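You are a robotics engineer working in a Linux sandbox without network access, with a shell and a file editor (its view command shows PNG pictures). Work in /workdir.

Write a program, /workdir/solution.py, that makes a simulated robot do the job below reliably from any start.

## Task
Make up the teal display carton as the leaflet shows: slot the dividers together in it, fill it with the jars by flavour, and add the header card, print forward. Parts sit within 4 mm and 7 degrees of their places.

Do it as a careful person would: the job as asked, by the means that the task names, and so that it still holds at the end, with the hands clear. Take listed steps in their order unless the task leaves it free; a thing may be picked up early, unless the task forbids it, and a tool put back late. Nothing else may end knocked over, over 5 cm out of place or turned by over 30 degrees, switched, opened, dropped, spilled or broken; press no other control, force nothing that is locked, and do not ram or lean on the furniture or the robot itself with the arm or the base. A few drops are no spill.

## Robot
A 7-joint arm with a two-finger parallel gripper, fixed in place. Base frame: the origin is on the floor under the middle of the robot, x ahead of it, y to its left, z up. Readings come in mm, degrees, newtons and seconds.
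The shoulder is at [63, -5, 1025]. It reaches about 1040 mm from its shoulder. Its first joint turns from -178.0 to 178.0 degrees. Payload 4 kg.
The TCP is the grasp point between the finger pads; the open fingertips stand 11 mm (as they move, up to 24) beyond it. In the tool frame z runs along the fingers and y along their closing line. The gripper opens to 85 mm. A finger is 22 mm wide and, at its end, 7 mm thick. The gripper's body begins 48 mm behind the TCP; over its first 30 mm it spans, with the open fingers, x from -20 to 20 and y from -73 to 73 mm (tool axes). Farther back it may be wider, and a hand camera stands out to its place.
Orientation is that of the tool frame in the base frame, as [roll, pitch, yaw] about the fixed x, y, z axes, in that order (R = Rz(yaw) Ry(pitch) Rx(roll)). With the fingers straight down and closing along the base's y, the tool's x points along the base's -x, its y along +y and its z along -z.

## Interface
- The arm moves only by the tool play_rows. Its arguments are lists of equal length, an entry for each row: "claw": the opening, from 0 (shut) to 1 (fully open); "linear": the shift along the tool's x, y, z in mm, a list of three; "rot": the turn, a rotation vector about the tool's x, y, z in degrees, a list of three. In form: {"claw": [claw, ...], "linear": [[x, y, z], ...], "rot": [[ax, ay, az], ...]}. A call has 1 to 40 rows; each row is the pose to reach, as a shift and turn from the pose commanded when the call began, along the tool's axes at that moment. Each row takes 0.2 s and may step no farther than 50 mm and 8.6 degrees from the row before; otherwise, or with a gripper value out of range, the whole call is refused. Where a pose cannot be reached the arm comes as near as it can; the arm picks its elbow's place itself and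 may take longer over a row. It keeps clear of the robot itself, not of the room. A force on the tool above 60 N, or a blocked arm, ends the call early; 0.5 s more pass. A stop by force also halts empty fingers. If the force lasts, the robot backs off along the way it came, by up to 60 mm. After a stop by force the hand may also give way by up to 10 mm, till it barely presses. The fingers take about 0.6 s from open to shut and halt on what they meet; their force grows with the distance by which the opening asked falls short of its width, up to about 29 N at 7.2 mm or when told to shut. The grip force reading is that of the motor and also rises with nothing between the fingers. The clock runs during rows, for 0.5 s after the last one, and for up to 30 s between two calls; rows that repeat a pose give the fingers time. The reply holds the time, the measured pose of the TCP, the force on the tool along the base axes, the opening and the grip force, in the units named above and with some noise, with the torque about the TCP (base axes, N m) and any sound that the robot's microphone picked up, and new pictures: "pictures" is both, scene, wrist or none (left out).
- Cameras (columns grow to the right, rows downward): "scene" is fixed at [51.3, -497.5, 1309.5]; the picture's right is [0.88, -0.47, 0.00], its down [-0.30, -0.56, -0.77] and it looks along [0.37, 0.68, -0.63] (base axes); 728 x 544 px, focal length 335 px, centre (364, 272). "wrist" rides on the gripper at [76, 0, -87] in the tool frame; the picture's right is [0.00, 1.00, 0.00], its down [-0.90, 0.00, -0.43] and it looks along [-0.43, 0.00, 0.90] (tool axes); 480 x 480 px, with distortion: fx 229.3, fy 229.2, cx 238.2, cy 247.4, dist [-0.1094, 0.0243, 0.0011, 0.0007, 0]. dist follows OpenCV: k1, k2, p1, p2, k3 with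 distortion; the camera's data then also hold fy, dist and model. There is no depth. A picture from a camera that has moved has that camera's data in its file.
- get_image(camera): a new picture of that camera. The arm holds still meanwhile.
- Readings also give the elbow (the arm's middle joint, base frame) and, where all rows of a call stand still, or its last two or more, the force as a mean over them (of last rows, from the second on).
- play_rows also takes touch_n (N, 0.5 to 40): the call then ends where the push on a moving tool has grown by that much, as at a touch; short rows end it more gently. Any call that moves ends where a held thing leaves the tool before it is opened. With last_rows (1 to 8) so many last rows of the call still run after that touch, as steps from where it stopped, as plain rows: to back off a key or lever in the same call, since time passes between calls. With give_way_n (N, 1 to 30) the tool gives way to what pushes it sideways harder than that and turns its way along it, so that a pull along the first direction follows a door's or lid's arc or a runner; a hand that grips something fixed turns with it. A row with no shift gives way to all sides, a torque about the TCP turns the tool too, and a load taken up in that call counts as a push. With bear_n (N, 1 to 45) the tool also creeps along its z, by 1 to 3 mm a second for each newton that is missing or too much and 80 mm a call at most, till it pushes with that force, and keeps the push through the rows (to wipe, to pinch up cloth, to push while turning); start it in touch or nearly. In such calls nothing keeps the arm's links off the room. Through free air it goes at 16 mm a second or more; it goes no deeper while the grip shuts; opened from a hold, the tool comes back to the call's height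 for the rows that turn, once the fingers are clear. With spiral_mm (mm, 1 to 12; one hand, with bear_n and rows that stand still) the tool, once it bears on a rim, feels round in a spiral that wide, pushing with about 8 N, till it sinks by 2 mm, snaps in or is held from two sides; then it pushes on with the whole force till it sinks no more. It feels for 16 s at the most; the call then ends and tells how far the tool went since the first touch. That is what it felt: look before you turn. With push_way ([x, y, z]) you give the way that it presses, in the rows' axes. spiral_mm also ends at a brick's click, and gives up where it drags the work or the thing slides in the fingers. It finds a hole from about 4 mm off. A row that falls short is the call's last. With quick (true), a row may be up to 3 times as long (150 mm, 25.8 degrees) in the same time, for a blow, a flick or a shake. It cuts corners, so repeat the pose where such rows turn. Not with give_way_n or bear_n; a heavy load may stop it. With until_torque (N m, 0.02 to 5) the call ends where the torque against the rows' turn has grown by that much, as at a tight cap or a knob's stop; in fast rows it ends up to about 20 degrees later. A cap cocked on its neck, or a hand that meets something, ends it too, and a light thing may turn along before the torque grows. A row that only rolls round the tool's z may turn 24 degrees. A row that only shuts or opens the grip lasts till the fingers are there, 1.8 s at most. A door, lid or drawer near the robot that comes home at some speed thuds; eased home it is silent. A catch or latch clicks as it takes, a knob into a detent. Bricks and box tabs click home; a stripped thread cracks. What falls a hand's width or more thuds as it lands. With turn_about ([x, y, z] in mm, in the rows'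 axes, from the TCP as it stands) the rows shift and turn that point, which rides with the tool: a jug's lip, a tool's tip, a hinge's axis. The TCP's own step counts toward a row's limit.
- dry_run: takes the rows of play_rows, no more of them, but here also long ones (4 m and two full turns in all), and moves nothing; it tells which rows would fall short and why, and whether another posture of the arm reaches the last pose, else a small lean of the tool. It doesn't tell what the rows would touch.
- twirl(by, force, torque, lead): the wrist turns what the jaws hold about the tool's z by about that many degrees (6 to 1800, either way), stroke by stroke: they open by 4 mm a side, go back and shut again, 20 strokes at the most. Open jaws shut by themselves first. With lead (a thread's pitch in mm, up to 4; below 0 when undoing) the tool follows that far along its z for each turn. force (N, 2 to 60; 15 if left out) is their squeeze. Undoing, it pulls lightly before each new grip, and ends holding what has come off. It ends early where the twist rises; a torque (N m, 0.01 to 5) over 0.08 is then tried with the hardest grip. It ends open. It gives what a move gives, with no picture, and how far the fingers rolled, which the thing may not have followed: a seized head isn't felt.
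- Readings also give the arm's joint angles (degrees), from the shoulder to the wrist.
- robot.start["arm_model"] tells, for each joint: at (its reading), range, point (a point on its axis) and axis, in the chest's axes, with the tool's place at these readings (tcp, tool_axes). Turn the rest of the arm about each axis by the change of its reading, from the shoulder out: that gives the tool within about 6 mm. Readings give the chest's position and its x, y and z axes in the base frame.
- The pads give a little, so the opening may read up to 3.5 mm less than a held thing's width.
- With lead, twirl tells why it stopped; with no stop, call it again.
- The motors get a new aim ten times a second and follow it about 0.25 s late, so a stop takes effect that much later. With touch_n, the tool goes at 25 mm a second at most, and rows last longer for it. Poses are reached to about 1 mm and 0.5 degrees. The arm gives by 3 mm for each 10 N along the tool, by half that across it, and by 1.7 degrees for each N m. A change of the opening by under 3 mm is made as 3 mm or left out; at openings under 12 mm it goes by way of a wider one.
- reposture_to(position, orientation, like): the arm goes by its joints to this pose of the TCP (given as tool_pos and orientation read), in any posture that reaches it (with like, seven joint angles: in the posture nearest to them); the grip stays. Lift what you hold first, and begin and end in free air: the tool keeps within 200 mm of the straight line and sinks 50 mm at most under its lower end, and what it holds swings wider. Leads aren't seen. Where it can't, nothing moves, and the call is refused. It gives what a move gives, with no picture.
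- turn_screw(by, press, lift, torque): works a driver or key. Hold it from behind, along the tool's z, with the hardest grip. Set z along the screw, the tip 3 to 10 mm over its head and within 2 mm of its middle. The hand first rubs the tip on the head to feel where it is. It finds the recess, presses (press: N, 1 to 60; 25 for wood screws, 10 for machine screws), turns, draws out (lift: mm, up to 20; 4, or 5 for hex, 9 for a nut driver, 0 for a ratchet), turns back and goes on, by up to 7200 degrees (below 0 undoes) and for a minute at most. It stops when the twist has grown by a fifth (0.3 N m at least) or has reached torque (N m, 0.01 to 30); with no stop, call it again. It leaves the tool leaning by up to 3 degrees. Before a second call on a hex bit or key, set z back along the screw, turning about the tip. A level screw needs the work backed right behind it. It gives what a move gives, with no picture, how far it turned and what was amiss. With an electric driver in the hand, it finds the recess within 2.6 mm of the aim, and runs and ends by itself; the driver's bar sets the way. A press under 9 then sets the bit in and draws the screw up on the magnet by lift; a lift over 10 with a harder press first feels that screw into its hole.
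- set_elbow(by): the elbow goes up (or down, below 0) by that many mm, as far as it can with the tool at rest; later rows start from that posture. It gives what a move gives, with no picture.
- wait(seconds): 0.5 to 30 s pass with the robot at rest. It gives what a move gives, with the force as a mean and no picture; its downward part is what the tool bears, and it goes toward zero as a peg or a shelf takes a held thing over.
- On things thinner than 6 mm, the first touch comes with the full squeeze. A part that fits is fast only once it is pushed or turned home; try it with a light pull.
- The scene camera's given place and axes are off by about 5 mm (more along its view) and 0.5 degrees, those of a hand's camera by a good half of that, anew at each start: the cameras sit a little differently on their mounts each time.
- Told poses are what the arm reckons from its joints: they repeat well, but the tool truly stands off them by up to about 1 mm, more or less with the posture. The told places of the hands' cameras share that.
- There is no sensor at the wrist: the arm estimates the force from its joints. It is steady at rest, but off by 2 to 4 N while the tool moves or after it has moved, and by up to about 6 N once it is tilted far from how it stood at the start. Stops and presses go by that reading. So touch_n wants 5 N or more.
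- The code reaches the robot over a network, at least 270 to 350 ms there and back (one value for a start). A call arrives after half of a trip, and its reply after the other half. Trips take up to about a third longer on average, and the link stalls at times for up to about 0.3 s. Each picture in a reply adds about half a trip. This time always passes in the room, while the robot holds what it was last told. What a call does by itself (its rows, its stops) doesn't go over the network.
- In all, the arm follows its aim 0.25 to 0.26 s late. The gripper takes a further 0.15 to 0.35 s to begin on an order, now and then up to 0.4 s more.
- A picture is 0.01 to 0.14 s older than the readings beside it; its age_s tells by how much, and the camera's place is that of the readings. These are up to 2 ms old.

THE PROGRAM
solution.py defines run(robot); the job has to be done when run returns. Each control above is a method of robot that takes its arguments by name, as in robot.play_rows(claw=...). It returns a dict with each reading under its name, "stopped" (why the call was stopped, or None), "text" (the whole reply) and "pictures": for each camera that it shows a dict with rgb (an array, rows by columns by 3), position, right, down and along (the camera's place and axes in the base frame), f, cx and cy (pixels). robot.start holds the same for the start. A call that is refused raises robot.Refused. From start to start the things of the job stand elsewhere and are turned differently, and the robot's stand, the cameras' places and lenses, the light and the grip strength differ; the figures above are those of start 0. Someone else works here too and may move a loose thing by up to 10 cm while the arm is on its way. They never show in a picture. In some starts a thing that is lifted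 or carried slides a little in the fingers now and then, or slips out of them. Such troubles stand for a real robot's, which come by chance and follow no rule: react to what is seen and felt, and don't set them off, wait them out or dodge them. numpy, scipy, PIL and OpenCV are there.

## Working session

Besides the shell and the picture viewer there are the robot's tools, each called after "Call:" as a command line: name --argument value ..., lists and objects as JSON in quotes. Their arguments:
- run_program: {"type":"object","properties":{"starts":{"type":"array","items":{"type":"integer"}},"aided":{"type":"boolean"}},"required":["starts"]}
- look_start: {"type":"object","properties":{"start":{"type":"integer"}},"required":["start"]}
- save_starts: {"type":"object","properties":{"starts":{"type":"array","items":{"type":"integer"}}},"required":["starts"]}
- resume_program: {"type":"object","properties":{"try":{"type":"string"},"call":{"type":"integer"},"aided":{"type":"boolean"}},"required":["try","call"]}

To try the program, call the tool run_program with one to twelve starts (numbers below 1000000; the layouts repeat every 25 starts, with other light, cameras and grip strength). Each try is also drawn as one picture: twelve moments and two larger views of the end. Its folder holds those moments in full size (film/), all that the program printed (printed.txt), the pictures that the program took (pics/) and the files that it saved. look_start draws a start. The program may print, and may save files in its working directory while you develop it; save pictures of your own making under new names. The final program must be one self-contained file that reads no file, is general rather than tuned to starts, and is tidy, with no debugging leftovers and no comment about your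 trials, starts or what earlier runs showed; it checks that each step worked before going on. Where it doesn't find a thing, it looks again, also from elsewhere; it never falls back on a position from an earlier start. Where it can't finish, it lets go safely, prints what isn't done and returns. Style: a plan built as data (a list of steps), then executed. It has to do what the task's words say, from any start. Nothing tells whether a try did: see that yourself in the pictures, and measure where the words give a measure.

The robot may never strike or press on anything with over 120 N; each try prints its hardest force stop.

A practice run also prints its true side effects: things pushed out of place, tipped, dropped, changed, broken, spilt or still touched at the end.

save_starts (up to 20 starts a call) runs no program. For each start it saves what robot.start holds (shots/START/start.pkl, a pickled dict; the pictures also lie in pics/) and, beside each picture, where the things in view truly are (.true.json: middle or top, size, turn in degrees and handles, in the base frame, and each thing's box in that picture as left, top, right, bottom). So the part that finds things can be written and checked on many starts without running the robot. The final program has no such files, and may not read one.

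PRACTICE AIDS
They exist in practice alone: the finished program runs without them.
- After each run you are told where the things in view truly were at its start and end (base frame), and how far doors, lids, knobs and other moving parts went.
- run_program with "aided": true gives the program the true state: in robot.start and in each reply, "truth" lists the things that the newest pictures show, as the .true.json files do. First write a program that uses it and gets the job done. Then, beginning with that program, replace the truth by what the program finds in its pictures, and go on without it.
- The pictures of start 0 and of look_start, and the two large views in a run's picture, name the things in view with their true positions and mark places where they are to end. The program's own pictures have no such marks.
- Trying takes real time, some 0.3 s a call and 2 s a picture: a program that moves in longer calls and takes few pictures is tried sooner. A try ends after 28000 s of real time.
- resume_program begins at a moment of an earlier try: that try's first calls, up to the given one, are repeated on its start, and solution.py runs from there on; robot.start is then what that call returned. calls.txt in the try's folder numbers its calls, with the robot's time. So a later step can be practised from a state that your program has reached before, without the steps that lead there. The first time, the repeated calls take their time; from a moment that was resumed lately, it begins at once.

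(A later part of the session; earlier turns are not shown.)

```bash
cd /workdir; cat src/g_packing.py
```

```text
# ------------------------------------------------------------------ packing

@dataclass
class Slot:
    """How a card is fed into a slot, one corner after the other."""
    depth: float
    span: float     # between the two corners
    sway: float     # each corner sways sideways so far as it advances, until it catches
    entry: tuple    # the first corner advances between two places, given as (along, height, skew of the card),
    push: float     # and is then pushed so far against its end of the slot, to make room for the second
    snag: float     # a corner that is pushed up with this force has stayed on the rim
    rest: tuple     # a place beside the slot that bears the whole card,
    probe: float    # which is felt for so far below where it should be met

    def frame(self, along, first, second):
        """The card's frame from the slot's mouth, with each corner given as (across, height)."""
        (across, height), (yaw, cant) = np.add(first, second) / 2, np.degrees(np.subtract(second, first) / self.span)
        return pose((along, across, height), yaw, cant)

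    def swaying(self, start, end, swings):
        count = 8 * swings + 1 if self.sway else 5
        return list(zip(self.sway * np.sin(np.arange(count) * np.pi / 4), np.linspace(start, end, count)))

    def first_corner(self):
        (lead, height, skew), end = self.entry
        path = ([(0, (lead, z, skew)) for z in np.arange(6, height, -3)] + self.swaying(*self.entry, 8)
                + [(0, place) for place in np.linspace(end, (-self.push, -6, 0), 8)])
        return [self.frame(x, (y, z), (y + aside, z + 11)) for y, (x, z, aside) in path]

    def second_corner(self, along):
        """It sinks slowly, for a corner that presses on the rim drags the light carton along as it sways."""
        sinking = self.swaying((along, 3), (along - self.push / 5, -2.7), 22)
        return ([self.frame(x, (0, -6), (y, z)) for y, (x, z) in sinking]
                + [self.frame(along, (0, z), (0, z)) for z in (-6, -7.5, -9)])


SLOTS = {"brown": Slot(ENTRY, 174, 1.7, ((8.5, -7, 22), (-2, -7, 22)), 5, 3.3, (0, -4.5, 0), 10),
         "white": Slot(ENTRY, 164, 0.0, ((4, 2.5, 0), (4, -5, 0)), 3, 3.3, (9, 8, 0), 10),
         "header": Slot(ENTRY, 160, 3.2, ((6, 2.5, 0), (6, -3.5, 0)), 3, 5.0, (0, -4, 0), 10)}
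BLOCK_SLOT = Slot(BLOCK[2] - BLOCK_FLOOR, BLOCK[0], 3.2, ((0, 2.5, 0), (0, -3.5, 0)), 0, 6.0, (0, 9, 0), 25)
CORNER_RESTS = [pose(yaw=yaw) @ pose((0, y, CARTON[2])) for yaw in range(45, 360, 90) for y in (-70, 70)]
ATTEMPTS = 9


class Packer(Scout):
    """Carries out the steps of the plan."""

    def __init__(self, robot):
        super().__init__(robot)
        self.taken = None           # the part that was picked up and is not yet set down, as it stood before
        self.jams = 0               # how often it has failed to go in
        self.block_drawn = False

    # Gripping and letting go.

    def rise(self, height, look=False):
        self.arm.move(self.arm.within_reach(raised(self.arm.aim, height)), step=10, look=look)
        self.check_hold()

    def height_over(self, hand):
        return origin(self.arm.hand)[2] - origin(hand)[2]

    def grasp(self, hand, part):
        """Comes down on a part from above and shuts the fingers on it."""
        arm, width, opening = self.arm, part.size[1], self.arm.claw
        if not arm.lower(hand):
            self.rise(50)
            raise Setback(f"the fingers met something on their way to the {part.name}")
        arm.grip(0.0)
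        self.sag = SAG
        dbg('grasp', part.name, arm.opening)  #dbg
        if not max(width - 5, 1.0) < arm.opening < width + 2.5:
            self.let_go(opening)
            raise Setback(f"the fingers did not shut on the {part.name}")

    def let_go(self, opening, look=False):
        self.arm.grip(opening)
        self.held = None
        self.rise(90 if look else 50, look)

    def leave_packed(self, goal, opening):
        """Lets go of a part in the carton and makes sure that it is in its place."""
        self.let_go(opening, look=True)
        self.bench.contents.append(goal)
        if not self.shown_packed(goal) and self.not_packed([goal]):
            self.bench.contents.remove(goal)
            raise Setback(f"the {goal.name} is not in its place")
        self.taken = None

    def put_back(self):
        """Sets the held part down in the block or on the table."""
        arm, bench, part = self.arm, self.bench, self.taken
        if part.kind in CARDS:
            self.stow_card(SPARE_SLOTS if part.kind == "header" else bench.empty_slots())
            return
        hand = part.seat @ inverse(self.held.seat)
        self.travel(raised(hand, JAR[2] + HOVER))
        arm.lower(raised(hand, -5), force=6)
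        self.check_hold()
        self.let_go(JAR_OPENING)
        (bench.jars if part.seat[2, 2] > 0.99 else bench.strays).append(part)
        self.taken = None

    # Cards.

    def card_view(self, card, turns, slants):
        """A view of the upper part of a card, given as a solid."""
        self.arm.claw = CARD_OPENING
        return self.inspect(apply(card.frame, Z * (card.size[2] - 15)), yaw_of(card.frame) + np.array(turns), slants, 230)

    def grasp_card(self, card, holder, seats, solids):
        """Measures a card in the block and grips it in a way that also suits one of the seats of a holder."""
        arm, bench = self.arm, self.bench
        side = self.card_view(card.solid(bench.block), (90, 120, 60), (22, 14))
        self.sight_block([side], card)
        grip = card_placing(arm, holder, seats, card_grips(arm, bench, card, bench.block), solids)
        if grip.hand is None:
            raise Setback(f"the {card.name} is out of reach")
        grip.hand = deepened(card.kind, grip.hand)
        above = card.size[2] + 38 - origin(grip.hand)[2]
        self.sight_block([side, self.travel(raised(bench.block @ card.seat @ grip.hand, above), look=True)], card)
        self.grasp(bench.block @ card.seat @ grip.hand, card)
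        return grip

    def hold_card(self, kind, hand):
        """Notes the hand's frame in that of the held card.  The deeper the grip, the farther the card can slide."""
        self.held, self.sag = Part(kind, inverse(hand)), max(SAG, CARDS[kind][2] - origin(hand)[2])

    def pick_card(self, kind, holder, seats):
        """Draws a card out of the block."""
        arm, bench, card = self.arm, self.bench, self.bench.card(kind)
        grip = self.grasp_card(card, holder, seats, bench.solids(card))
        hand = inverse(bench.block @ card.seat) @ arm.hand
        self.hold_card(kind, pose(origin(hand) * (1, 0, 1), angles(grip.hand)[0], angles(hand)[1]))
        self.taken, self.jams = card, 0
        bench.stock.remove(card)
        straight = bench.block @ upright(card.seat) @ grip.hand
        arm.play(arm.line(arm.aim, straight, 4) + arm.line(straight, raised(straight, 2 * BLOCK_SLOT.depth), 8))
        self.check_hold()

    def bring_card(self, holder, seats, depth):
        """Carries the held card over the handiest of a holder's seats, which it returns, and takes a picture."""
        lift = depth + HOVER + self.sag
        grip = card_placing(self.arm, holder, seats, [Grip(0, inverse(self.held.seat))], self.bench.solids(), lift)
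        if grip.hand is None:
            raise Setback(f"the place for the {self.held.name} is out of reach")
        self.travel(raised(holder @ grip.seat @ grip.hand, lift), look=True)
        dbg('HELD', self.held.kind, self.arm.hand @ self.held.seat @ pose(Z * self.held.size[2] / 2))  #dbg
        return grip.seat

    def square_card(self, rest, probe):
        """Presses the held card's edge on a rest until it is square in the fingers, and grips it anew if it has slid."""
        arm, hand, slid = self.arm, rest @ inverse(self.held.seat), 0.0
        for _ in range(5):
            arm.lower(raised(hand, -probe), step=2, force=16 if self.jams else 11)
            self.check_hold()
            settled, slid = abs(self.height_over(hand) - slid) < 1.5, self.height_over(hand)
            dbg('squared', slid)  #dbg
            if slid < 6 - probe:
                self.back_out(rest, "sits askew in the fingers")
            if settled and slid > 7:
                arm.grip(CARD_OPENING)
                arm.lower(hand)
                arm.grip(0.0)
                settled, slid = False, self.height_over(hand)
            self.rise(10, look=True)
            if settled:
                break
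        self.hold_card(self.held.kind, raised(inverse(self.held.seat), slid))
        if self.held.kind != "header":
            self.sight_divider()

    def measure_divider(self, goal):
        """Finds out afresh how a divider sits in the fingers: by touch across a corner of the carton, then by sight."""
        arm, bench = self.arm, self.bench
        others = replace(bench, carton=None).solids()
        rests = [rest for rest in CORNER_RESTS if clearance(outline(Part(goal.kind, bench.carton @ rest)), others) > 8]
        self.square_card(bench.carton @ self.bring_card(bench.carton, rests, 0), 25)
        self.bring_card(bench.carton, seats_of(goal), ENTRY)
        view = self.travel(arm.within_reach(pose(Z * HOVER - 45 * heading(yaw_of(arm.aim))) @ arm.aim), look=True)
        if self.sight_divider():
            dbg('end', card_shift(view, self.held.solid(arm.hand)))  #dbg
            self.held.seat = self.held.seat @ pose(X * card_shift(view, self.held.solid(arm.hand)))

    def choose_first_corner(self, seat):
        """The first corner nudges the carton: it is to nudge it back, or toward the robot.  Returns the divider's seat."""
        carton = self.bench.carton
        astray = self.drift + 8 * heading(self.arm.azimuth(origin(carton)))
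        turn = pose(yaw=0 if (carton @ seat)[:3, 0] @ astray > 0 else 180)
        self.held.seat = self.held.seat @ turn
        return seat @ turn

    def feed(self, seat, slot, frames, unloaded, look=False):
        """Takes the held card through frames at a slot's mouth.  Tells whether it went freely."""
        arm = self.arm
        path = [raised(seat, slot.depth) @ frame @ inverse(self.held.seat) for frame in frames]
        went = arm.play(arm.line(arm.aim, path[0], 3, 1) + path, look, touch_n=11)
        self.check_hold()
        dbg('fed', arm.push - unloaded)  #dbg
        return went and arm.push - unloaded < slot.snag + 0.5 * self.jams

    def slot_in(self, locate, slot):
        """Feeds the held card into a slot.  Tells whether it went home.  locate gives the seat from the latest picture."""
        arm, unloaded = self.arm, self.arm.push
        if self.jams:
            slot = replace(slot, sway=max(slot.sway, 1.7) * (-1) ** self.jams, push=1.5 * slot.push)
        self.square_card(raised(locate(), slot.depth) @ pose(slot.rest), slot.probe)
        seat = locate()
        if self.feed(seat, slot, slot.first_corner(), unloaded, look=True):
            seat = locate(-max(slot.push - 1.5, 0) * seat[:3, 0])
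            along = origin(inverse(seat) @ arm.aim @ self.held.seat)[0]
            dbg('along', along)  #dbg
            if along < 2.2 and self.feed(seat, slot, slot.second_corner(min(along, -slot.push / 5)), unloaded):
                arm.feel(raised(seat @ inverse(self.held.seat), -3.5), force=10)
                self.check_hold()
        dbg('slot_in short', self.held.kind, self.height_over(seat @ inverse(self.held.seat)))  #dbg
        return -1.6 < self.height_over(seat @ inverse(self.held.seat)) < 3

    def back_out(self, rim, trouble):
        """Lifts the held card clear of a rim, however it may hang by now."""
        self.jams, self.sag = self.jams + 1, SWING
        self.rise(SWING + HOVER / 2 - self.height_over(rim @ inverse(self.held.seat)))
        raise Jam(f"the {self.held.name} {trouble}")

    def wedged(self):
        """Whether the carton comes along when the held divider is lifted a little.  If so, it is set down again."""
        self.rise(15, look=True)
        carton = self.bench.carton
        stayed, lifted = self.carton_near(carton), fit_carton(self.arm.view, raised(carton, 11), self.in_the_way(), rise=4)
        dbg('wedged', stayed.share, lifted.share, origin(lifted.frame)[2] - self.bench.table)  #dbg
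        if lifted < stayed or origin(lifted.frame)[2] < self.bench.table + 7:
            return False
        self.arm.feel(raised(self.arm.aim, -15))
        return True

    def press_home(self, seat):
        """Lets go of a divider that is wedged in the carton and presses its ends down with shut fingers."""
        arm, bench, proud = self.arm, self.bench, {}
        self.let_go(CARD_OPENING, look=True)
        arm.grip(0.0)
        for along in (-CELL, CELL, -CELL):
            hand = min((bench.carton @ seat @ pose((along, 0, ENTRY), yaw, tilt) @ pose(Z * fingertip(0))
                        for tilt in (0, 15, -15, 30, -30) for yaw in (0, 180)),
                       key=lambda hand: hand_cost(arm, hand, 60, hand_points(0), bench.solids(), -10))
            self.travel(raised(hand, 60))
            arm.lower(raised(hand, -3), force=12)
            proud[along] = self.height_over(hand)
        dbg('proud', *proud.values())  #dbg
        if max(proud.values()) > 3:
            self.rise(60)
            raise Setback(f"the {self.taken.name} stands askew in the carton")

    def add_card(self, goal):
        """A card that has jammed may have turned in the fingers: a divider is measured, the header is gripped anew."""
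        bench, slot = self.bench, SLOTS[goal.kind]
        if self.held and self.jams and goal is HEADER:
            self.put_back()
        elif self.held and self.jams:
            self.measure_divider(goal)
        if not self.held:
            self.pick_card(goal.kind, bench.carton, seats_of(goal))
        seat = self.bring_card(bench.carton, seats_of(goal), ENTRY)
        if goal is not HEADER:
            seat = self.choose_first_corner(seat)
        if not self.slot_in(lambda *pushed: self.sight_carton(*pushed) @ seat, slot):
            if goal is HEADER or not self.wedged():
                self.back_out(raised(bench.carton @ seat, ENTRY), "did not go in")
            self.press_home(seat)
        self.leave_packed(goal, CARD_OPENING)

    def stow_card(self, slots):
        """Stands the held card in one of the block's slots."""
        bench = self.bench
        seat = self.bring_card(bench.block, slots, BLOCK_SLOT.depth)
        if not self.slot_in(lambda *pushed: bench.block @ seat, BLOCK_SLOT):
            self.back_out(raised(bench.block @ seat, BLOCK_SLOT.depth), "did not go in")
        self.let_go(CARD_OPENING)
        self.find_card()

    def set_header_aside(self):
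        """Moves the header to the front of the block: next to it the hand has no room over the last divider."""
        if not self.held:
            if origin(self.bench.card("header").seat)[1] < -BLOCK_PITCH / 2:
                return
            self.pick_card("header", self.bench.block, SPARE_SLOTS)
        self.stow_card(SPARE_SLOTS)

    def draw_block(self):
        """Where the header is out of reach, draws the block a little nearer by the divider in its middle."""
        arm, bench = self.arm, self.bench
        pull, turn = (0, 0) if self.block_drawn else block_draw(arm, bench)
        dbg('block_draw', pull, turn)  #dbg
        if not pull:
            return
        card, path = bench.card("white"), block_path(bench.block, pull, turn)
        grip = self.grasp_card(card, path[-1], [card.seat], [])
        self.block_drawn = True
        arm.play([block @ card.seat @ grip.hand for block in path], touch_n=12)
        block = arm.hand @ inverse(card.seat @ grip.hand)
        bench.block = pose((*origin(block)[:2], bench.table), yaw_of(block))
        self.let_go(CARD_OPENING)

    def seek_card(self, holder, seat, slot, shifts):
        """Looks from the side and from above for a card in its seat or right under where it was held."""
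        kind, held = self.taken.kind, inverse(holder @ seat) @ self.last_held
        under = Part(kind, seat @ pose(origin(held) * (1, 1, 0), wrap(2 * yaw_of(held)) / 2)).solid(holder)
        views = [self.card_view(under, (90, 120, 60, -90, -120, -60), slants) for slants in ((33, 22), (0,))]
        fit = search_card(views, kind, [holder @ seat, under.frame], shifts, slot.span, slot.depth, self.bench.solids())
        dbg('seek_card', fit.share, inverse(holder) @ fit.frame, fit.frame @ pose(Z * under.size[2] / 2))  #dbg
        if fit.share < 0.5:
            raise Setback(f"the {self.taken.name} has fallen where it cannot be picked up")
        return Part(kind, inverse(holder) @ fit.frame)

    def find_card(self, goal=None):
        """Finds a card that has left the fingers.  One that stands askew in the carton is taken up again."""
        bench = self.bench
        if goal and gap(self.last_held, bench.carton)[0] < gap(self.last_held, bench.block)[0]:
            card = self.seek_card(bench.carton, goal.seat, SLOTS[goal.kind], (-9, 0, 9))
            if not card.lies_along(goal.seat):
                self.retake_card(card, goal)
                return
            bench.contents.append(goal)
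        else:
            seat = min(bench.empty_slots(), key=lambda slot: gap(self.last_held, bench.block @ slot)[0])
            card = self.seek_card(bench.block, seat, BLOCK_SLOT, range(-30, 31, 10))
            bench.stock.append(replace(card, seat=seat @ pose(X * card.middle[0])) if card.lies_along(seat) else card)
        self.taken = None

    def retake_card(self, card, goal):
        """Draws a card that stands askew out of the carton."""
        arm, bench = self.arm, self.bench
        grip = card_placing(arm, bench.carton, seats_of(goal), card_grips(arm, bench, card, bench.carton), bench.solids())
        if grip.hand is None:
            raise Setback(f"the {card.name} is out of reach")
        hand = bench.carton @ card.seat @ grip.hand
        self.travel(arm.within_reach(raised(hand, 80)))
        self.grasp(hand, card)
        self.hold_card(card.kind, grip.hand)
        self.jams += 1
        self.rise(ENTRY + HOVER)

    # Jars.

    def grasp_jar(self, jar, hand, opening, holder=np.eye(4)):
        """Measures a standing jar from close by and grips it.  Returns its frame."""
        self.arm.claw = JAR_OPENING
        above, top = raised(holder @ jar.seat @ hand @ pose(-15 * X), 55), apply(holder @ jar.seat, Z * JAR[2])
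        shift = self.lid_shift(self.travel(above, look=True), jar, holder)
        if shift is None:
            shift = self.lid_shift(self.inspect(top, yaw_of(above) + np.array([60, -60]), (8, 20), 220), jar, holder)
            if shift is None:
                raise Setback(f"the {jar.name} is not where it was")
            self.travel(above)
        if opening != JAR_OPENING:
            self.arm.grip(opening)
        self.grasp(pose(shift) @ holder @ jar.seat @ hand, jar)
        return pose(shift) @ holder @ jar.seat

    def pick_jar(self, goal):
        arm, bench = self.arm, self.bench
        for opening in (JAR_OPENING, JAR_RELEASE):
            grips = {jar: jar_grip(arm, bench, jar, goal, opening) for jar in bench.jars if jar.kind == goal.kind}
            jar = min(grips, key=grips.get, default=None)
            if jar and np.isfinite(grips[jar].cost):
                jar.seat = self.grasp_jar(jar, grips[jar].hand, opening)
                self.held, self.taken = Part(jar.kind, inverse(grips[jar].hand)), jar
                bench.jars.remove(jar)
                return
        raise Setback(f"no {goal.name} is within reach")

    def right_jar(self, jar, rooms):
        """Takes a stray jar to a free spot, if the hand finds one of the given amounts of room.  Tells whether it did."""
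        arm, bench = self.arm, self.bench
        self.sight_stray(jar)
        grip = next((grip for room in rooms if (grip := rescue_grip(arm, bench, jar, room)).hand is not None), None)
        dbg('rescue', *([grip.cost, grip.hand, jar.seat @ grip.hand, grip.seat, grip.seat @ grip.hand] if grip else []))  #dbg
        if grip is None:
            return False
        arm.claw = STRAY_OPENING
        self.travel(raised(jar.seat @ grip.hand, JAR[2]))
        self.grasp(jar.seat @ grip.hand, jar)
        self.held, self.taken = Part(jar.kind, inverse(grip.hand)), Part(jar.kind, grip.seat)
        bench.strays.remove(jar)
        self.put_back()
        return True

    def right_jars(self, goal):
        """Rights the stray jars.  One that is hemmed in, and neither needed yet nor in the way, may wait for more room."""
        bench, waiting = self.bench, []
        for _ in range(ATTEMPTS):
            for jar in [jar for jar in bench.strays if jar not in waiting]:
                needed = jar.kind == goal.kind and all(other.kind != goal.kind for other in bench.jars)
                if not self.right_jar(jar, (1, -4, -10) if needed or bench.on_carton(jar) else (1,)):
                    waiting.append(jar)
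        if any(map(bench.on_carton, bench.strays)):
            raise Setback("a jar lies on the carton where it cannot be gripped")

    def add_jar(self, goal):
        arm, bench = self.arm, self.bench
        if not self.held:
            self.right_jars(goal)
            self.pick_jar(goal)
        hold = inverse(self.held.seat)
        hand = goal.seat @ pose(yaw=jar_placing(arm, bench, goal, hold)[1]) @ hold
        self.travel(raised(bench.carton @ hand, JAR[2] + HOVER), look=True)
        dbg('HELD', self.held.kind, self.arm.hand @ self.held.seat @ pose(Z * self.held.size[2] / 2))  #dbg
        arm.lower(raised(self.sight_carton() @ hand, -1.5))
        self.check_hold()
        short = self.height_over(bench.carton @ hand)
        dbg('jar short', short)  #dbg
        if short > HOVER:
            self.rise(JAR[2] + HOVER - short)
            self.put_back()
            raise Jam(f"the {goal.name} did not go in")
        self.leave_packed(goal, JAR_RELEASE)

    # The carton.

    def drag_carton(self, shift):
        """Slides the filled carton over the table by its middle jar."""
        arm, bench = self.arm, self.bench
        jar = min((part for part in bench.contents if part.kind in COLUMNS), key=lambda p: np.linalg.norm(origin(p.seat)))
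        hold = jar_hold(6)
        yaw = best_heading(arm, bench.carton @ jar.seat, hold, np.arange(0, 360, 7.5), JAR_RELEASE, bench.solids(jar), -1)[1]
        self.grasp_jar(jar, pose(yaw=yaw) @ hold, JAR_RELEASE, bench.carton)
        start = arm.hand
        arm.feel(pose(shift + 2 * unit(shift) + Z) @ arm.aim, force=20)
        moved = (origin(arm.hand) - origin(start)) * (1, 1, 0) - 2 * unit(shift)
        arm.move(pose(-2 * unit(shift) - Z) @ arm.aim)
        bench.carton, self.drift = pose(moved) @ bench.carton, self.drift + moved
        self.let_go(JAR_RELEASE)
        self.check_display()

    def draw_carton(self):
        shift = carton_draw(self.arm, self.bench)
        dbg('carton_draw', shift)  #dbg
        if shift.any():
            self.drag_carton(shift)

    def return_carton(self):
        dbg('drift', self.drift)  #dbg
        if np.linalg.norm(self.drift) > 30:
            self.drag_carton(-self.drift)

    # Steps.

    def take_stock(self, goal):
        """Finds out afresh where things are.  A part may have fallen right into its place."""
        bench = self.bench
        if self.held and self.held.kind in CARDS:
            self.relocate_carton(origin(bench.carton))
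            return
        if self.held:
            self.put_back()
        self.withdraw()
        self.survey()
        if self.taken and self.taken.kind in CARDS:
            self.find_card(goal)
            return
        self.taken = None
        for jar in list(bench.strays):
            if goal and gap(jar.seat, bench.carton @ goal.seat)[0] < 10 and not self.not_packed([goal]):
                bench.strays.remove(jar)
                bench.contents.append(goal)

    def do(self, step):
        """Tries a step until it has worked.  Tells whether it has."""
        dbg('=====', step.text)  #dbg
        unsure = False
        for attempt in range(ATTEMPTS):
            self.aside = 25 * np.sin(2.4 * attempt)
            try:
                if unsure and self.bench.block is not None:
                    self.take_stock(step.part)
                if step.part not in self.bench.contents:
                    getattr(self, step.action)(*[step.part] if step.part else [])
                return True
            except (Setback, self.robot.Refused) as setback:
                print(f"Could not {step.text}: {setback}")
                unsure = not isinstance(setback, Jam)
        return False

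    def lay_down(self):
        """Lets go of the held part as low as it can over the freest spot, on the table or in the carton."""
        arm, bench = self.arm, self.bench
        spot = origin(replace(bench, spots=bench.spots + [bench.carton]).free_spots()[0])
        with suppress(Setback):
            self.travel(arm.within_reach(pose(spot + Z * 270, arm.azimuth(spot))))
        arm.lower(raised(arm.aim, bench.table + 30 - origin(arm.aim)[2]), force=6)
        self.let_go(JAR_RELEASE)

    def stand_down(self):
        """Sets down whatever is still held and takes the hand clear."""
        for set_down in (self.put_back, self.put_back, self.lay_down):
            with suppress(Setback, self.robot.Refused):
                if self.held:
                    set_down()
        self.rise(max(self.bench.table + 320 - origin(self.arm.aim)[2], 0))


def run(robot):
    robot = Recorder(robot)  #dbg
    packer = Packer(robot)
    undone = list(itertools.dropwhile(packer.do, PLAN))
    packer.stand_down()
    print("Not done: " + "; ".join(step.text for step in undone) if undone else "The display is made up.")
```

```bash
cd /workdir; cat src/d_arm.py; grep -n "def search_card" -A32 src/c_vision.py; cat src/b_things.py
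```

```text
# ---------------------------------------------------------------------- arm

# The hand's frame is the tool's turned over: x to the camera's side, z to the wrist.
TURN_OVER = np.diag([1.0, -1.0, -1.0, 1.0])
FULL_OPEN = 85.0
FOLDED = 255.0      # the elbow lets the wrist come no nearer to the shoulder


class Setback(Exception):
    """A step did not work; it may be tried again after a fresh look at the bench."""


class Jam(Setback):
    """A part did not go in; it may be tried again at once."""


def fingertip(opening):
    """How far the fingertips stand beyond the TCP."""
    return np.sqrt(57.15 ** 2 - (opening / 2 - 5) ** 2) - 32.7


def strokes(corners, spacing):
    """Points along the lines from corner to corner."""
    corners = np.asarray(corners, float)
    return np.vstack([np.linspace(a, b, 2 + int(np.linalg.norm(b - a) / spacing)) for a, b in zip(corners, corners[1:])])


def box_points(low, high, spacing):
    corners = list(itertools.product(*zip(low, high)))
    return np.vstack([strokes(pair, spacing) for pair in itertools.combinations(corners, 2)
                      if np.count_nonzero(np.subtract(*pair)) == 1])


def hand_points(opening):
    """The outline of the fingers, their linkage, the camera and the wrist in the hand's frame."""
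    half, tip = opening / 2, fingertip(opening)
    swing = np.radians(33.6) - np.arcsin((half - 5) / 57.15)
    knuckle = (13.5, 38.6 + 31.8 * np.cos(swing), 83.6 - 31.8 * np.sin(swing))
    finger = strokes([(0, half, -tip), (11, half, -tip), (11, half + 7.5, -tip), (0, half + 7.5, -tip),
                      (11, half + 7.5, -tip), (11, half + 8, 32 - tip), (13.5, half + 13, 37 - tip),
                      (13.5, half + 24.5, 45 - tip), knuckle, (13.5, knuckle[1], 100)], 3)
    parts = [finger * (sx, sy, 1) for sx in (-1, 1) for sy in (-1, 1)]
    parts += [box_points(low, high, 6) for low, high in (((58, -22, 78), (104, 22, 122)), ((30, -48, 130), (85, 48, 165)),
                                                         ((-65, -18, 72), (-35, 18, 130)), ((-20, -9, 48), (20, 9, 68)))]
    parts += [heading(np.arange(0, 360, 10)) * radius + Z * z
              for z, radius in ((68, 36), (85, 39), (105, 39), (135, 47), (170, 47), (220, 47), (265, 55), (310, 65))]
    return np.vstack(parts)


class Arm:
    """Moves the hand to poses in the base frame and keeps the latest readings."""

    def __init__(self, robot):
        self.robot = robot
        model = robot.start["arm_model"]
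        joints = np.array(model["point"] + [model["tcp"]], float)
        self.shoulder = np.array(robot.start["chest position"]) + (*joints[0, :2], joints[1, 2])
        self.upper, self.fore, self.neck = (np.linalg.norm(joints[k + 2] - joints[k]) for k in (1, 3, 5))
        self.correction = np.eye(4)
        self.take(robot.start)
        self.aim, self.claw = self.hand, min(self.opening, FULL_OPEN)
        self.mount = inverse(self.hand) @ self.look().told

    def take(self, reply):
        self.reply, self.opening, self.push = reply, reply["opening"], reply["wrist_force"][2]
        self.hand = pose(reply["tool_pos"])
        self.hand[:3, :3] = Rotation.from_euler("xyz", reply["orientation"], degrees=True).as_matrix()
        self.hand = self.hand @ TURN_OVER
        if "wrist" in reply.get("pictures", {}):
            self.view = View(reply["pictures"]["wrist"], self.opening, self.correction)

    def azimuth(self, place):
        return bearing(place - self.shoulder)

    def wrist(self, hand):
        """The wrist's middle, from the shoulder."""
        return apply(hand, Z * self.neck) - self.shoulder

    def spare_reach(self, hand):
        return self.upper + self.fore - 11 - np.linalg.norm(self.wrist(hand))

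    def wrist_angles(self, hand):
        """How far the wrist is bent and rolled at a pose within reach, with the elbow up."""
        wrist = self.wrist(hand)
        span, out = max(np.linalg.norm(wrist), FOLDED), unit(wrist)
        along = (span ** 2 + self.upper ** 2 - self.fore ** 2) / (2 * span)
        elbow = out * along + unit(Z - out * out[2]) * np.sqrt(self.upper ** 2 - along ** 2)
        forearm = unit(wrist - elbow) @ hand[:3, :3]
        return np.degrees(np.arccos(-forearm[2])), abs(bearing(forearm))

    def too_far(self, hand):
        return self.spare_reach(hand) < 0 or self.wrist_angles(hand)[0] > 114

    def strain(self, hand):
        """How awkward a pose is; infinite where it is out of reach."""
        if self.too_far(hand) or np.linalg.norm(self.wrist(hand)) < FOLDED:
            return np.inf
        spare, (bend, roll) = self.spare_reach(hand), self.wrist_angles(hand)
        if roll > 162:
            return np.inf
        return max(0, 30 - spare) / 10 + max(0, 30 - bend) / 4 + max(0, bend - 100) / 7 + (roll / 110) ** 4

    def within_reach(self, hand):
        """The pose, drawn toward the robot as far as is needed to reach it."""
        while self.too_far(hand) and np.linalg.norm(self.wrist(hand)[:2]) > 300:
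            hand = pose(-2 * unit(self.wrist(hand) * (1, 1, 0))) @ hand
        return hand

    def viewpoint(self, target, yaw, slant, distance):
        """The pose that shows a target clear of the fingers, along a line of sight that slants toward yaw."""
        sight = unit(self.mount[:3, :3] @ (0, -0.25, 1))
        hand = pose(yaw=yaw, tilt=slant - np.degrees(np.arcsin(sight[0])))
        return pose(target - apply(hand, origin(self.mount) + sight * distance)) @ hand

    def line(self, start, end, step=40.0, turn=7.5):
        """Poses from start to end, turning the way that keeps the last joint off its stop."""
        ends = []
        for hand in (start, end):
            yaw, tilt, lean = angles(hand)
            outward = self.azimuth(origin(hand))
            ends.append(np.array([*origin(hand), outward + wrap(yaw - outward), tilt, lean]))
        change = ends[1] - ends[0]
        count = int(np.ceil(max(np.linalg.norm(change[:3]) / step, np.linalg.norm(change[3:]) / turn) - 1e-6))
        return [pose(v[:3], *v[3:]) for v in np.linspace(*ends, count + 1)[1:]]

    def play(self, poses, look=False, **options):
        """Goes through the poses, one a row.  Tells whether it got to the last."""
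        poses = list(poses) or [self.aim]
        poses += poses[-1:] * (2 if look else 0)
        for first in range(0, len(poses), 40):
            rows = poses[first:first + 40]
            steps = [TURN_OVER @ inverse(self.aim) @ hand @ TURN_OVER for hand in rows]
            if look and first + 40 >= len(poses):
                options["pictures"] = "wrist"
            self.take(self.robot.play_rows(claw=[self.claw / FULL_OPEN] * len(rows),
                                           linear=[origin(step).tolist() for step in steps],
                                           rot=[turn_of(step).tolist() for step in steps], **options))
            miss = inverse(rows[-1]) @ self.hand
            dbg('      miss', origin(miss), turn_of(miss))  #dbg
            if self.reply["stopped"] or np.linalg.norm(origin(miss)) > 4 or np.linalg.norm(turn_of(miss)) > 2:
                self.aim = self.hand
                return False
            self.aim = rows[-1] @ twist(0.2 * origin(miss), 0.2 * turn_of(miss))
        return True

    def move(self, goal, step=40.0, turn=7.5, **options):
        return self.play(self.line(self.aim, goal, step, turn), **options)

    def feel(self, goal, force=8.0, **options):
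        """A slow move that ends at a touch."""
        return self.move(goal, step=4.0, turn=2.0, touch_n=force, **options)

    def lower(self, goal, step=4.0, force=8.0):
        """Goes over a goal and slowly down to it, ending at a touch."""
        over = raised(goal, origin(self.aim)[2] - origin(goal)[2])
        return self.play(self.line(self.aim, over, 4.0, 2.0) + [over] + self.line(over, goal, step), touch_n=force)

    def grip(self, opening, look=False):
        self.claw = opening
        self.play([self.aim] * 2, look)

    def look(self):
        self.view = View(self.robot.get_image(camera="wrist")["pictures"]["wrist"], self.opening, self.correction)
        return self.view

    def contorted(self):
        joints = self.reply["joint angles"]
        return abs(joints[2]) > 60 or joints[5] < 0

    def raise_elbow(self):
        """Brings the elbow back up where it has swung far to one side."""
        out, elbow = unit(self.wrist(self.hand)), np.array(self.reply["elbow"]) - self.shoulder
        swung, up = elbow - out * (elbow @ out), unit(Z - out * out[2])
        if unit(swung) @ up < 0.8 and abs(self.reply["joint angles"][6]) < 110:
            self.take(self.robot.set_elbow(by=float(np.linalg.norm(swung) * up[2] - swung[2])))

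    def face(self, azimuth):
        """Takes the ready posture: elbow up, hand high and the last joint in mid range."""
        ready = pose(self.shoulder + heading(azimuth) * 400 + Z * 65, azimuth)
        turned = Rotation.from_matrix((ready @ TURN_OVER)[:3, :3]).as_euler("xyz", degrees=True)
        try:
            self.take(self.robot.reposture_to(position=origin(ready).tolist(), orientation=turned.tolist(),
                                              like=[azimuth, 15, 0, 80, 0, 85, 0]))
            self.aim = ready if gap(ready, self.hand)[0] < 2 else self.hand
        except self.robot.Refused:
            self.move(ready)


387:def search_card(views, kind, planes, shifts, span, depth, solids):
388-    """The frame of a card that stands in one of some planes, with two places, a span apart, each raised by up to depth."""
389-    def fit(plane, *start):
390-        def place(v):
391-            along, left, right, lean, across, yaw = v + (*start, 0, 0)
392-            frame = pose((along, across, (left + right) / 2), yaw, np.degrees((right - left) / span))
393-            return [plane @ leaning(frame, lean)] * len(views)
394-
395-        guess = place(np.zeros(6))[0]
396-        sights = [(view, in_sight(view, guess, card_edges(kind, apply(inverse(guess), view.eye)), solids, 2.0)) for view in views]
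397-        values, agreed, expected = fit_edges(sights, place, np.array([4, 6, 6, 2, 1, 1.0]), (7, 4, 2))
398-        return Fit((agreed / np.maximum(expected, 16)).mean() - np.abs(start).sum() / 1000, place(values)[0])
399-
400-    heights, leans = np.linspace(0, depth, 1 + round(depth / 14)), (-2.5, 2.5) if kind == "header" else (0,)
401-    return max(itertools.starmap(fit, itertools.product(planes, shifts, heights, heights, leans)))
402-
403-
404-class Lid:
405-    """A round top found in views.  Glare may bleach it, so its hue is also taken from its side, which the table warms."""
406-
407-    def __init__(self, views, place, score):
408-        samples = []
409-        for view in views:
410-            sight = unit(view.eye - place)
411-            top = 13 * heading(np.arange(0, 360, 30))
412-            side = LID_RADIUS * heading(bearing(sight) + np.linspace(-45, 45, len(top))) - 7 * Z
413-            for points, weight, warmth in ((top, 1.0, 0), (side, 0.35 * ramp(sight[2], 0.98, 0.93), 10)):
414-                pixels = view.project(place + points)
415-                hue, saturation, value = hsv(view.colours(pixels))
416-                seen = view.shows(pixels) & (weight > 0) & (value > 0.15)
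417-                samples.append((hue + warmth * ramp(value, 1, 0.7), saturation * seen, weight * (0.03 + ramp(value, 0.99, 0.93))))
418-        hue, saturation, trust = np.hstack(samples)
419-        weights = saturation ** 2 * trust + 1e-9
# --------------------------------------------------------- things and plan

TABLE = 740.0                   # nominal height of the table top
CARTON = (186.0, 184.0, 54.0)
CARTON_FLOOR = 4.0
CELL = 57.0                     # pitch of the cells
GRID_Y = -4.0                   # middle of the cells in the carton
INSIDE = 84.0                   # half the width of the carton's inside
HEADER_Y = 86.0                 # the slot in the back wall
SLOT = 4.0                      # width of grooves and slots
BLOCK = (100.0, 200.0, 22.0)    # the slotted block that holds the cards
BLOCK_PITCH, BLOCK_FLOOR = 41.0, 6.0
JAR = (50.0, 50.0, 84.0)
LID_RADIUS = 24.0
CARDS = {"brown": (178.0, 3.0, 50.0), "white": (166.0, 3.0, 50.0), "header": (160.0, 3.0, 150.0)}
KIT = ("brown", "brown", "white", "white", "header")    # in the block, front to back
LID_HUES = {"orange": 38.0, "lemon": 57.0, "guava": 123.0}
HUE_RANGES = {"orange": (24, 52), "lemon": (45, 77), "guava": (85, 160)}


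def block_slot(index):
    return pose((0, (index - 2) * BLOCK_PITCH, BLOCK_FLOOR))


def leaning(seat, lean):
    """A card's frame in the block, leant about the middle of its slot."""
    middle = Z * (BLOCK[2] - BLOCK_FLOOR) / 2
    return seat @ pose(middle, lean=lean) @ pose(-middle)


def upright(seat):
    return leaning(seat, -angles(seat)[2])


@dataclass(eq=False)
class Part:
    """A card or a jar, with its frame in whatever holds it: the block, the carton, the hand or the table."""
    kind: str
    seat: np.ndarray

    @property
    def size(self):
        return CARDS.get(self.kind, JAR)

    @property
    def name(self):
        return f"{self.kind} {'card' if self.kind in CARDS else 'jar'}"

    @property
    def middle(self):
        return apply(self.seat, Z * self.size[2] / 2)

    def lies_along(self, seat):
        """Whether a card's lower edge lies along that of a seat."""
        return np.abs(apply(inverse(seat) @ self.seat, np.outer((-0.5, 0.5), X * self.size[0]))[:, 1:]).max() < 4

    def solid(self, holder=np.eye(4)):
        return Solid(holder @ self.seat, self.size, 0.0 if self.kind in CARDS else JAR[0] / 2)


@dataclass
class Step:
    """A line of the plan: what it says, the Packer's method that does it and the part as it ends in the carton."""
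    text: str
    action: str
    part: Part = None


def packed(kind, x, y, yaw=0.0):
    return Part(kind, pose((x, y, CARTON_FLOOR), yaw))


ROWS = {"back": GRID_Y + CELL, "middle": GRID_Y, "front": GRID_Y - CELL}
COLUMNS = {"orange": -CELL, "lemon": 0.0, "guava": CELL}
SPARE_SLOTS = [block_slot(0), block_slot(1)]
HEADER = packed("header", 0, HEADER_Y)

PLAN = [
    Step("find the carton", "measure_carton"),
    Step("find the cards and the jars", "survey"),
    Step("slot in the back brown divider", "add_card", packed("brown", 0, GRID_Y + CELL / 2)),
    Step("slot in the front brown divider", "add_card", packed("brown", 0, GRID_Y - CELL / 2)),
    Step("bring the header within reach", "draw_block"),
    Step("slot in the left white divider", "add_card", packed("white", -CELL / 2, GRID_Y, 90)),
    Step("set the header aside to make room for the hand", "set_header_aside"),
    Step("slot in the right white divider", "add_card", packed("white", CELL / 2, GRID_Y, 90)),
    *(Step(f"put the {flavour} jar in the {row} row", "add_jar", packed(flavour, x, y))
      for row, y in ROWS.items() for flavour, x in COLUMNS.items()),
    Step("check the jars", "check_display"),
    Step("bring the header's slot within reach", "draw_carton"),
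    Step("add the header card, print forward", "add_card", HEADER),
    Step("put the carton back", "return_carton"),
    Step("check the display", "check_display"),
]


@dataclass
class Bench:
    """Where the things were last seen."""
    carton: np.ndarray = None
    block: np.ndarray = None
    stock: list = field(default_factory=lambda: [Part(kind, block_slot(k)) for k, kind in enumerate(KIT)])
    jars: list = field(default_factory=list)        # standing on the table
    strays: list = field(default_factory=list)      # jars that have come to rest in any other way
    spots: list = field(default_factory=list)       # where the jars stood at first
    contents: list = field(default_factory=list)

    @property
    def table(self):
        return TABLE if self.carton is None else origin(self.carton)[2]

    def card(self, kind):
        """The foremost card of a kind in the block."""
        return min((card for card in self.stock if card.kind == kind), key=lambda card: origin(card.seat)[1])

    def empty_slots(self):
        return [slot for slot in map(block_slot, range(len(KIT)))
                if all(gap(slot, card.seat)[0] > BLOCK_PITCH / 2 for card in self.stock)]

    def missing(self):
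        """The flavours of the jars that are not accounted for."""
        kinds = [part.kind for part in self.contents + self.jars + self.strays]
        return [flavour for flavour in COLUMNS for _ in range(len(ROWS) - kinds.count(flavour))]

    def on_carton(self, jar):
        return Solid(self.carton, (*CARTON[:2], 300)).distance(jar.middle) < JAR[0] / 3

    def parts(self, without=None):
        groups = ((self.carton, self.contents), (self.block, self.stock), (np.eye(4), self.jars + self.strays))
        return [part.solid(holder) for holder, parts in groups if holder is not None
                for part in parts if part is not without]

    def walls(self):
        wide, deep, tall = CARTON
        side, back, front = wide / 2 - INSIDE, deep / 2 - GRID_Y - INSIDE, deep / 2 + GRID_Y - INSIDE
        return [Solid(self.carton @ pose((x, y, 0)), (*size, tall)) for x, y, size in (
            ((side - wide) / 2, 0, (side, deep)), ((wide - side) / 2, 0, (side, deep)),
            (0, (deep - back) / 2, (wide, back)), (0, (front - deep) / 2, (wide, front)))]

    def solids(self, without=None):
        return (self.parts(without) + ([] if self.carton is None else self.walls())
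                + ([] if self.block is None else [Solid(self.block, BLOCK)]))

    def free_spots(self, without=None):
        """The spots, those with the most room around them first."""
        return sorted(self.spots, key=lambda spot: -room_at(origin(spot) + Z * 20, self.solids(without)))
```

```bash
cd /workdir; cat src/e_planning.py; cat src/z_debug.py; ls runs | tail -20
```

```text
# ----------------------------------------------------------------- planning

CARD_OPENING, JAR_OPENING, STRAY_OPENING, JAR_RELEASE = 15.0, 70.0, 62.0, 58.0
ENTRY = CARTON[2] - CARTON_FLOOR    # a part is so far above its seat when it meets the rim
HOVER = 22.0                        # the room left under what is carried
SAG = 10.0                          # and more in case it has slid in the fingers
SWING = 55.0                        # or still more in case it has swung round in a jam


def outline(part):
    """Points on the edges of a part, in the frame of what holds it."""
    wide, deep, tall = part.size
    if part.kind in CARDS:
        return apply(part.seat, box_points((-wide / 2, -deep / 2, 0), (wide / 2, deep / 2, tall), 4))
    return apply(part.seat, np.vstack([heading(np.arange(0, 360, 12)) * wide / 2 + Z * z for z in (0, 25, 50, tall)]))


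def plan_route(arm, goal, points, bench, step):
    """Poses that take the hand up, across and down to a goal, clear of a jar wherever one may have been put."""
    solids, floor = bench.solids(), bench.table + JAR[2]

    def room(hands):
        return clearance(np.vstack([apply(hand, points) for hand in hands]), solids)

    def through(corners, *pace):
        return [arm.within_reach(hand) for a, b in zip(corners, corners[1:]) for hand in arm.line(a, b, *pace)]

    ends = (arm.aim, goal)
    turn, tight = gap(*ends)[1], min(room([goal]), HOVER) - 1.5
    lowest = min(origin(end)[2] for end in ends)
    if np.linalg.norm((origin(goal) - origin(arm.aim))[:2]) > 30 or turn > 20:
        lowest = max(lowest, floor + HOVER - min((points @ end[2, :3]).min() for end in ends))
    for height in lowest + np.arange(0, 300, 15):
        over = [arm.within_reach(raised(end, max(0, height - origin(end)[2]))) for end in ends]
        if room(over) < HOVER - 1 or room([goal] + through([goal, over[1]], 10, 4)) < tight:
            continue
        direct = over[:1] + arm.line(*over, 10, 4)
        middle = direct[len(direct) // 2]
        inward = -heading(arm.azimuth(origin(middle))) * np.clip(220 - arm.spare_reach(middle), 0, 100) / 100
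        for detour in (60, 130) if turn > 45 else (0, 60, 130):
            corners = [over[0], arm.within_reach(pose(inward * detour) @ middle), over[1]]
            across = through(corners, 12, 4)
            if room(over + across) >= HOVER - 1 and all(np.linalg.norm(arm.wrist(hand)) > FOLDED + 30 for hand in across):
                legs = [through(leg, step) for leg in ([ends[0], over[0]], corners, [over[1], goal])]
                return [hand for leg in legs for hand in leg + leg[-1:]]
    raise Setback("no clear way for the hand")


def crowding(room, least):
    """A cost that grows as the room falls toward the least that will do, and is infinite below."""
    return np.inf if room < least else max(0, least + 6 - room) ** 2 / 6


@dataclass(order=True)
class Grip:
    """A way to move a part: the hand's frame in the part's, and the frame in which the part ends."""
    cost: float
    hand: np.ndarray = field(default=None, compare=False)
    seat: np.ndarray = field(default=None, compare=False)


def hand_cost(arm, hand, lift, points, solids, least):
    """How awkward and how crowded it is to work at a pose and to rise from it."""
    outward = max(0, hand[:3, 2] @ heading(arm.azimuth(origin(hand))))
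    cost = max(arm.strain(hand), arm.strain(raised(hand, lift))) + 15 * outward
    return cost + crowding(clearance(apply(hand, points), solids), least) if np.isfinite(cost) else cost


def card_grips(arm, bench, card, holder):
    """The grips by which a card can be drawn out of its holder."""
    length, _, tall = card.size
    frame, solids, points = holder @ upright(card.seat), bench.solids(card), hand_points(CARD_OPENING)
    depth = 22 if card.kind == "header" else 15
    grips = []
    for along, yaw, tilt in itertools.product(np.linspace(-0.3, 0.3, 7) * length, (0, 180), range(-28, 50, 7)):
        grip = pose((along, 0, tall - depth), yaw, tilt) @ pose(Z * 12)
        cost = abs(along) / 15 + (tilt / 25) ** 2 + hand_cost(arm, frame @ grip, 45, points, solids, 2)
        grips.append(Grip(cost, grip))
    return sorted(grip for grip in grips if np.isfinite(grip.cost))


def deepened(kind, hand):
    """A hand's frame on a card.  On the tall header it is taken down as far as the hand's body allows."""
    points = hand_points(0)
    room = clearance(apply(hand, points[points[:, 2] >= 48]), [Solid(pose(), CARDS[kind])])
    return raised(hand, min(8 - room, 0)) if kind == "header" else hand


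def card_placing(arm, holder, seats, grips, solids, lift=95):
    """The best of the grips for setting a card into one of the seats of a holder."""
    points, best = hand_points(CARD_OPENING), Grip(np.inf)
    for grip, seat in itertools.product(grips, seats):
        if grip.cost < best.cost:
            cost = grip.cost + hand_cost(arm, holder @ seat @ grip.hand, lift, points, solids, 2)
            best = min(best, Grip(cost, grip.hand, seat))
    return best


def seats_of(goal):
    """A divider may go in either way round; the header may not."""
    return [goal.seat] if goal.kind == "header" else [goal.seat, goal.seat @ pose(yaw=180)]


def best_heading(arm, foot, grip, yaws, opening, solids, least):
    """The cost and the yaw of the best way to hold a jar that stands at foot."""
    points = hand_points(opening)
    solids = [solid for solid in solids if solid.distance(origin(foot) + Z * 20) < 170]
    return min((hand_cost(arm, foot @ pose(yaw=yaw) @ grip, JAR[2] + HOVER, points, solids, least), yaw) for yaw in yaws)


def jar_hold(tilt):
    return pose(Z * (JAR[2] - 13), tilt=tilt) @ pose(Z * 8)


def jar_placing(arm, bench, goal, hold):
    """The cost and the turn of the best way to set a held jar into its cell."""
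    yaws = np.arange(0, 360, 7.5) - yaw_of(hold)
    return best_heading(arm, bench.carton @ goal.seat, hold, yaws, JAR_RELEASE, bench.solids(goal), -1.5)


def jar_grip(arm, bench, jar, goal, opening):
    grips = []
    for tilt in (12, 18, 24, 30, 36):
        hold = jar_hold(tilt)
        cost, yaw = best_heading(arm, jar.seat, hold, np.arange(0, 360, 10), opening, bench.solids(jar), (opening - 60) / 3)
        grips.append(Grip(cost + jar_placing(arm, bench, goal, hold)[0] + tilt / 12, pose(yaw=yaw) @ hold))
    return min(grips)


def rescue_grip(arm, bench, jar, least):
    """The best way to take up a stray jar and stand it on a free spot, or else to lay it there for another grip."""
    table = Solid(raised(bench.carton, -50), (3000, 3000, 50))
    solids, points = bench.solids(jar), hand_points(STRAY_OPENING)
    spots, grips = bench.free_spots(jar)[:3], []
    for height, yaw, tilt in itertools.product((26, 42, 58, 72), range(0, 360, 12), range(-150, 151, 15)):
        grip = pose(Z * height, yaw, tilt) @ pose(Z * 8)
        hand = jar.seat @ grip
        level, shallow = hand[2, 2] > 0.6 and abs(hand[2, 1]) < 0.22, jar.solid().distance(apply(hand, Z * 22)) > -5
        if level and shallow and clearance(apply(hand, points), [table, jar.solid()]) > 4:
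            cost = hand_cost(arm, hand, JAR[2], points, solids, least) + 3 * abs(hand[2, 1]) + abs(height - 45) / 15
            grips.append(Grip(cost + 4 * (1 - hand[2, 2]), grip, pose(yaw=-yaw)))
    best = Grip(np.inf)
    for grip in sorted(grips):
        side = -np.sign(angles(grip.seat @ grip.hand)[1])
        lying = pose(Z * JAR[0] / 2, tilt=90 * side) @ pose(-Z * JAR[2] / 2)
        for (effort, attitude), spot, yaw in itertools.product(((0, pose()), (14, lying)), spots, range(0, 360, 20)):
            seat = spot @ pose(yaw=yaw) @ attitude @ grip.seat
            hand = seat @ grip.hand
            cost = grip.cost + effort + 4 * (1 - hand[2, 2])
            if cost < best.cost and hand[2, 2] > 0.2 and clearance(apply(hand, points), [table]) > 12:
                cost += hand_cost(arm, hand, JAR[2] + HOVER, points, solids, 4)
                best = min(best, Grip(cost + crowding(clearance(outline(Part(jar.kind, seat)), solids), 4), grip.hand, seat))
    return best


def carton_draw(arm, bench):
    """The least pull of the carton toward the robot after which the header can be put in."""
    grips, inward = card_grips(arm, bench, bench.card("header"), bench.block), -heading(arm.azimuth(origin(bench.carton)))
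    costs = [(card_placing(arm, pose(inward * pull) @ bench.carton, [HEADER.seat], grips, []).cost
              + (6 + pull / 30 if pull else 0), pull) for pull in range(0, 161, 20)]
    return inward * min(costs)[1]


def block_path(block, pull, turn):
    """The frames of the block as it is drawn toward its front and turned on the way."""
    return list(itertools.accumulate([block] + [pose((0, -pull / 12, 0), turn / 12)] * 12, np.matmul))


def block_draw(arm, bench):
    """The least pull and turn of the block after which the header can be taken out of it."""
    others = replace(bench, block=None).solids()
    points = np.vstack([outline(card) for card in bench.stock] + [box_points((-50, -100, 0), (50, 100, 22), 5)])
    least, best = min(8, clearance(apply(bench.block, points), others) - 1), (np.inf, 0, 0)
    draws = [(pull, turn) for pull in (0, 14, 26, 38) for turn in (0, -7, 7, -14, 14, -21, 21) if abs(turn) <= pull]
    for pull, turn in draws:
        effort = 5 + pull / 20 + abs(turn) / 10 if pull else 0
        path = block_path(bench.block, pull, turn)
        if effort < best[0] and clearance(np.vstack([apply(frame, points) for frame in path[::3]]), others) >= least:
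            grips = card_grips(arm, replace(bench, block=path[-1]), bench.card("header"), path[-1])
            best = min(best, (effort + card_placing(arm, path[-1], SPARE_SLOTS, grips, []).cost, pull, turn))
    return best[1:]



import pickle, time, traceback, builtins
np.set_printoptions(suppress=True, precision=2, linewidth=250)
_LOG = [None]
def _fmt(x):
    if isinstance(x, np.ndarray) and x.shape == (4, 4):
        return '<' + ' '.join(f'{v:.1f}' for v in origin(x)) + '|' + ' '.join(f'{v:.1f}' for v in angles(x)) + '>'
    if isinstance(x, np.ndarray) and x.ndim == 1:
        return '[' + ' '.join(f'{v:.2f}'.rstrip('0').rstrip('.') for v in x) + ']'
    if isinstance(x, (float, np.floating)):
        return f'{x:.2f}'
    return str(x)
def dbg(*a):
    if _LOG[0]: builtins.print(*map(_fmt, a), file=_LOG[0])
def print(*a, **k):
    dbg('PRINT', *a); builtins.print(*a, **k)
class Recorder:
    def __init__(s, robot):
        s._r = robot; s.start = robot.start; s.Refused = robot.Refused; s.n = 0; s.seen = {}; s.last = robot.start; s.drops = 0; s.rng = np.random.default_rng(int(time.time() * 1000) + int(robot.start['tool_pos'][0] * 1000) % 9973)
        s.replay = type(robot).__name__ == 'Replay'
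        if not s.replay:
            _LOG[0] = open('log.txt', 'w', buffering=1)
            s.f = open('replies.pkl', 'wb'); s.save('start', {}, robot.start)
        s.truth(robot.start)
    def save(s, name, kw, r):
        if s.replay: return
        r = dict(r)
        r['pictures'] = {c: dict(p, rgb=cv2.imencode('.png', np.asarray(p['rgb']))[1]) for c, p in (r.get('pictures') or {}).items()}
        pickle.dump((name, kw, r), s.f); s.f.flush()
    def truth(s, r):
        t = r.get('truth') or []
        if isinstance(t, dict): t = t.get('things', [])
        for x in t:
            key = (x['name'], tuple(x.get('centre', ())), x.get('yaw'), x.get('tilt'))
            if key not in s.seen and any(w in x['name'] for w in ('jar', 'strip', 'header', 'carton')):
                s.seen[key] = 1; dbg('      TRUE', *key)
    def inject(s, kw):
        n = len(kw['claw']); op = s.last['opening']
        p = DROP['jar'] if 45 < op < 53 else DROP['card'] if 1 < op < 5 else 0
        if kw['claw'][0] == 0 and 'touch_n' not in kw and n > 10 and s.drops < DROP['most'] and s.rng.random() < p:
            k = int(s.rng.integers(*DROP['rows'](n))); m = min(n, k + 7); s.drops += 1
            dbg('INJECT', k, n)
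            r = dict(s._r.play_rows(claw=[0] * k + [(op + 14) / 85] * (m - k), linear=kw['linear'][:m], rot=kw['rot'][:m], pictures='wrist'))
            r['stopped'] = 'the held thing left the tool'
            return r
        return s._r.play_rows(**kw)
    def __getattr__(s, name):
        f = getattr(s._r, name)
        def call(**kw):
            r = s.inject(kw) if name == 'play_rows' and not s.replay else f(**kw)
            s.last = r if 'opening' in r else s.last; s.n += 1; s.save(name, kw, r)
            if 'tool_pos' in r:
                dbg(f'  #{s.n}', name[:5], len(kw.get('claw', ())), 'T' * ('touch_n' in kw) + 'P' * bool(r.get('pictures')), f"t{r['time']:.0f}", np.array(r['tool_pos']), 'F', np.array(r['wrist_force']), 'op', r['opening'],
                    'q', np.round(r['joint angles']), (r['stopped'] or '')[:70], r.get('sound') or '')
            else:
                dbg(f'  #{s.n}', name, 'P')
            s.truth(r)
            return r
        return call

_feed = Packer.feed
def _feed_slipping(self, seat, slot, frames, unloaded, look=False):
    if not hasattr(self, 'plans'):
        self.plans, self.rng = {}, np.random.default_rng(DROP['seed'] + int(self.arm.correction[0, 3] * 1e4) % 9973)
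    key = (self.taken.kind, len(self.bench.contents))
    plan = self.plans.setdefault(key, (self.rng.random() < DROP['slide'].get(key[0], 0), self.rng.random() < DROP['first']))
    if plan[0] and plan[1] == look:
        self.plans[key] = (False, False)
        k = int(len(frames) * (self.rng.uniform(0.3, 0.99) if look else self.rng.uniform(0, 0.5)))
        lose = self.rng.random() < DROP['lose']
        _feed(self, seat, slot, frames[:k + 1], unloaded)
        dbg('INJECT', key, 'first' if look else 'second', k, len(frames), 'lose' * lose)
        self.arm.grip(12.0)
        if lose: self.arm.move(raised(self.arm.aim, 25), step=8)
        self.arm.grip(0.0, look=True); self.check_hold()
        frames = frames[k:]
    return _feed(self, seat, slot, frames, unloaded, look)
Packer.feed = _feed_slipping

_pick, _deepened, _trick = Packer.pick_card, deepened, {}
def deepened(kind, hand):
    hand = _deepened(kind, hand)
    dbg('grip', kind, hand)
    if _trick.get('rng') is not None:
        rng = _trick['rng']; overlap = CARDS[kind][2] - apply(hand, -24 * Z)[2]
        s, t = rng.uniform(0.45, 0.92) * overlap, rng.uniform(-7, 7) * (rng.random() < 0.6)
        _trick['hand'] = hand; dbg('INJECT shallow', kind, s, t)
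        return raised(hand @ pose(-20 * Z) @ pose(tilt=t) @ pose(20 * Z), s)
    return hand
def _pick_shallow(self, kind, holder, seats):
    if not hasattr(self, 'rng2'): self.rng2 = np.random.default_rng(DROP['seed'] + int(self.arm.correction[0, 3] * 1e4) % 9973)
    _trick.clear()
    if self.rng2.random() < DROP.get('shallow', {}).get(kind, 0): _trick['rng'] = self.rng2
    try: _pick(self, kind, holder, seats)
    finally: _trick.pop('rng', None)
    if 'hand' in _trick: self.hold_card(kind, _trick['hand'])
Packer.pick_card = _pick_shallow
044_start701
044_start707
044_start708
044_start709
044_start712
045_start703
045_start704
045_start710
045_start711
045_start713
045_start714
045_start715
045_start716
045_start717
045_start718
045_start719
045_start720
046_start318
047_start318
048_start318
```

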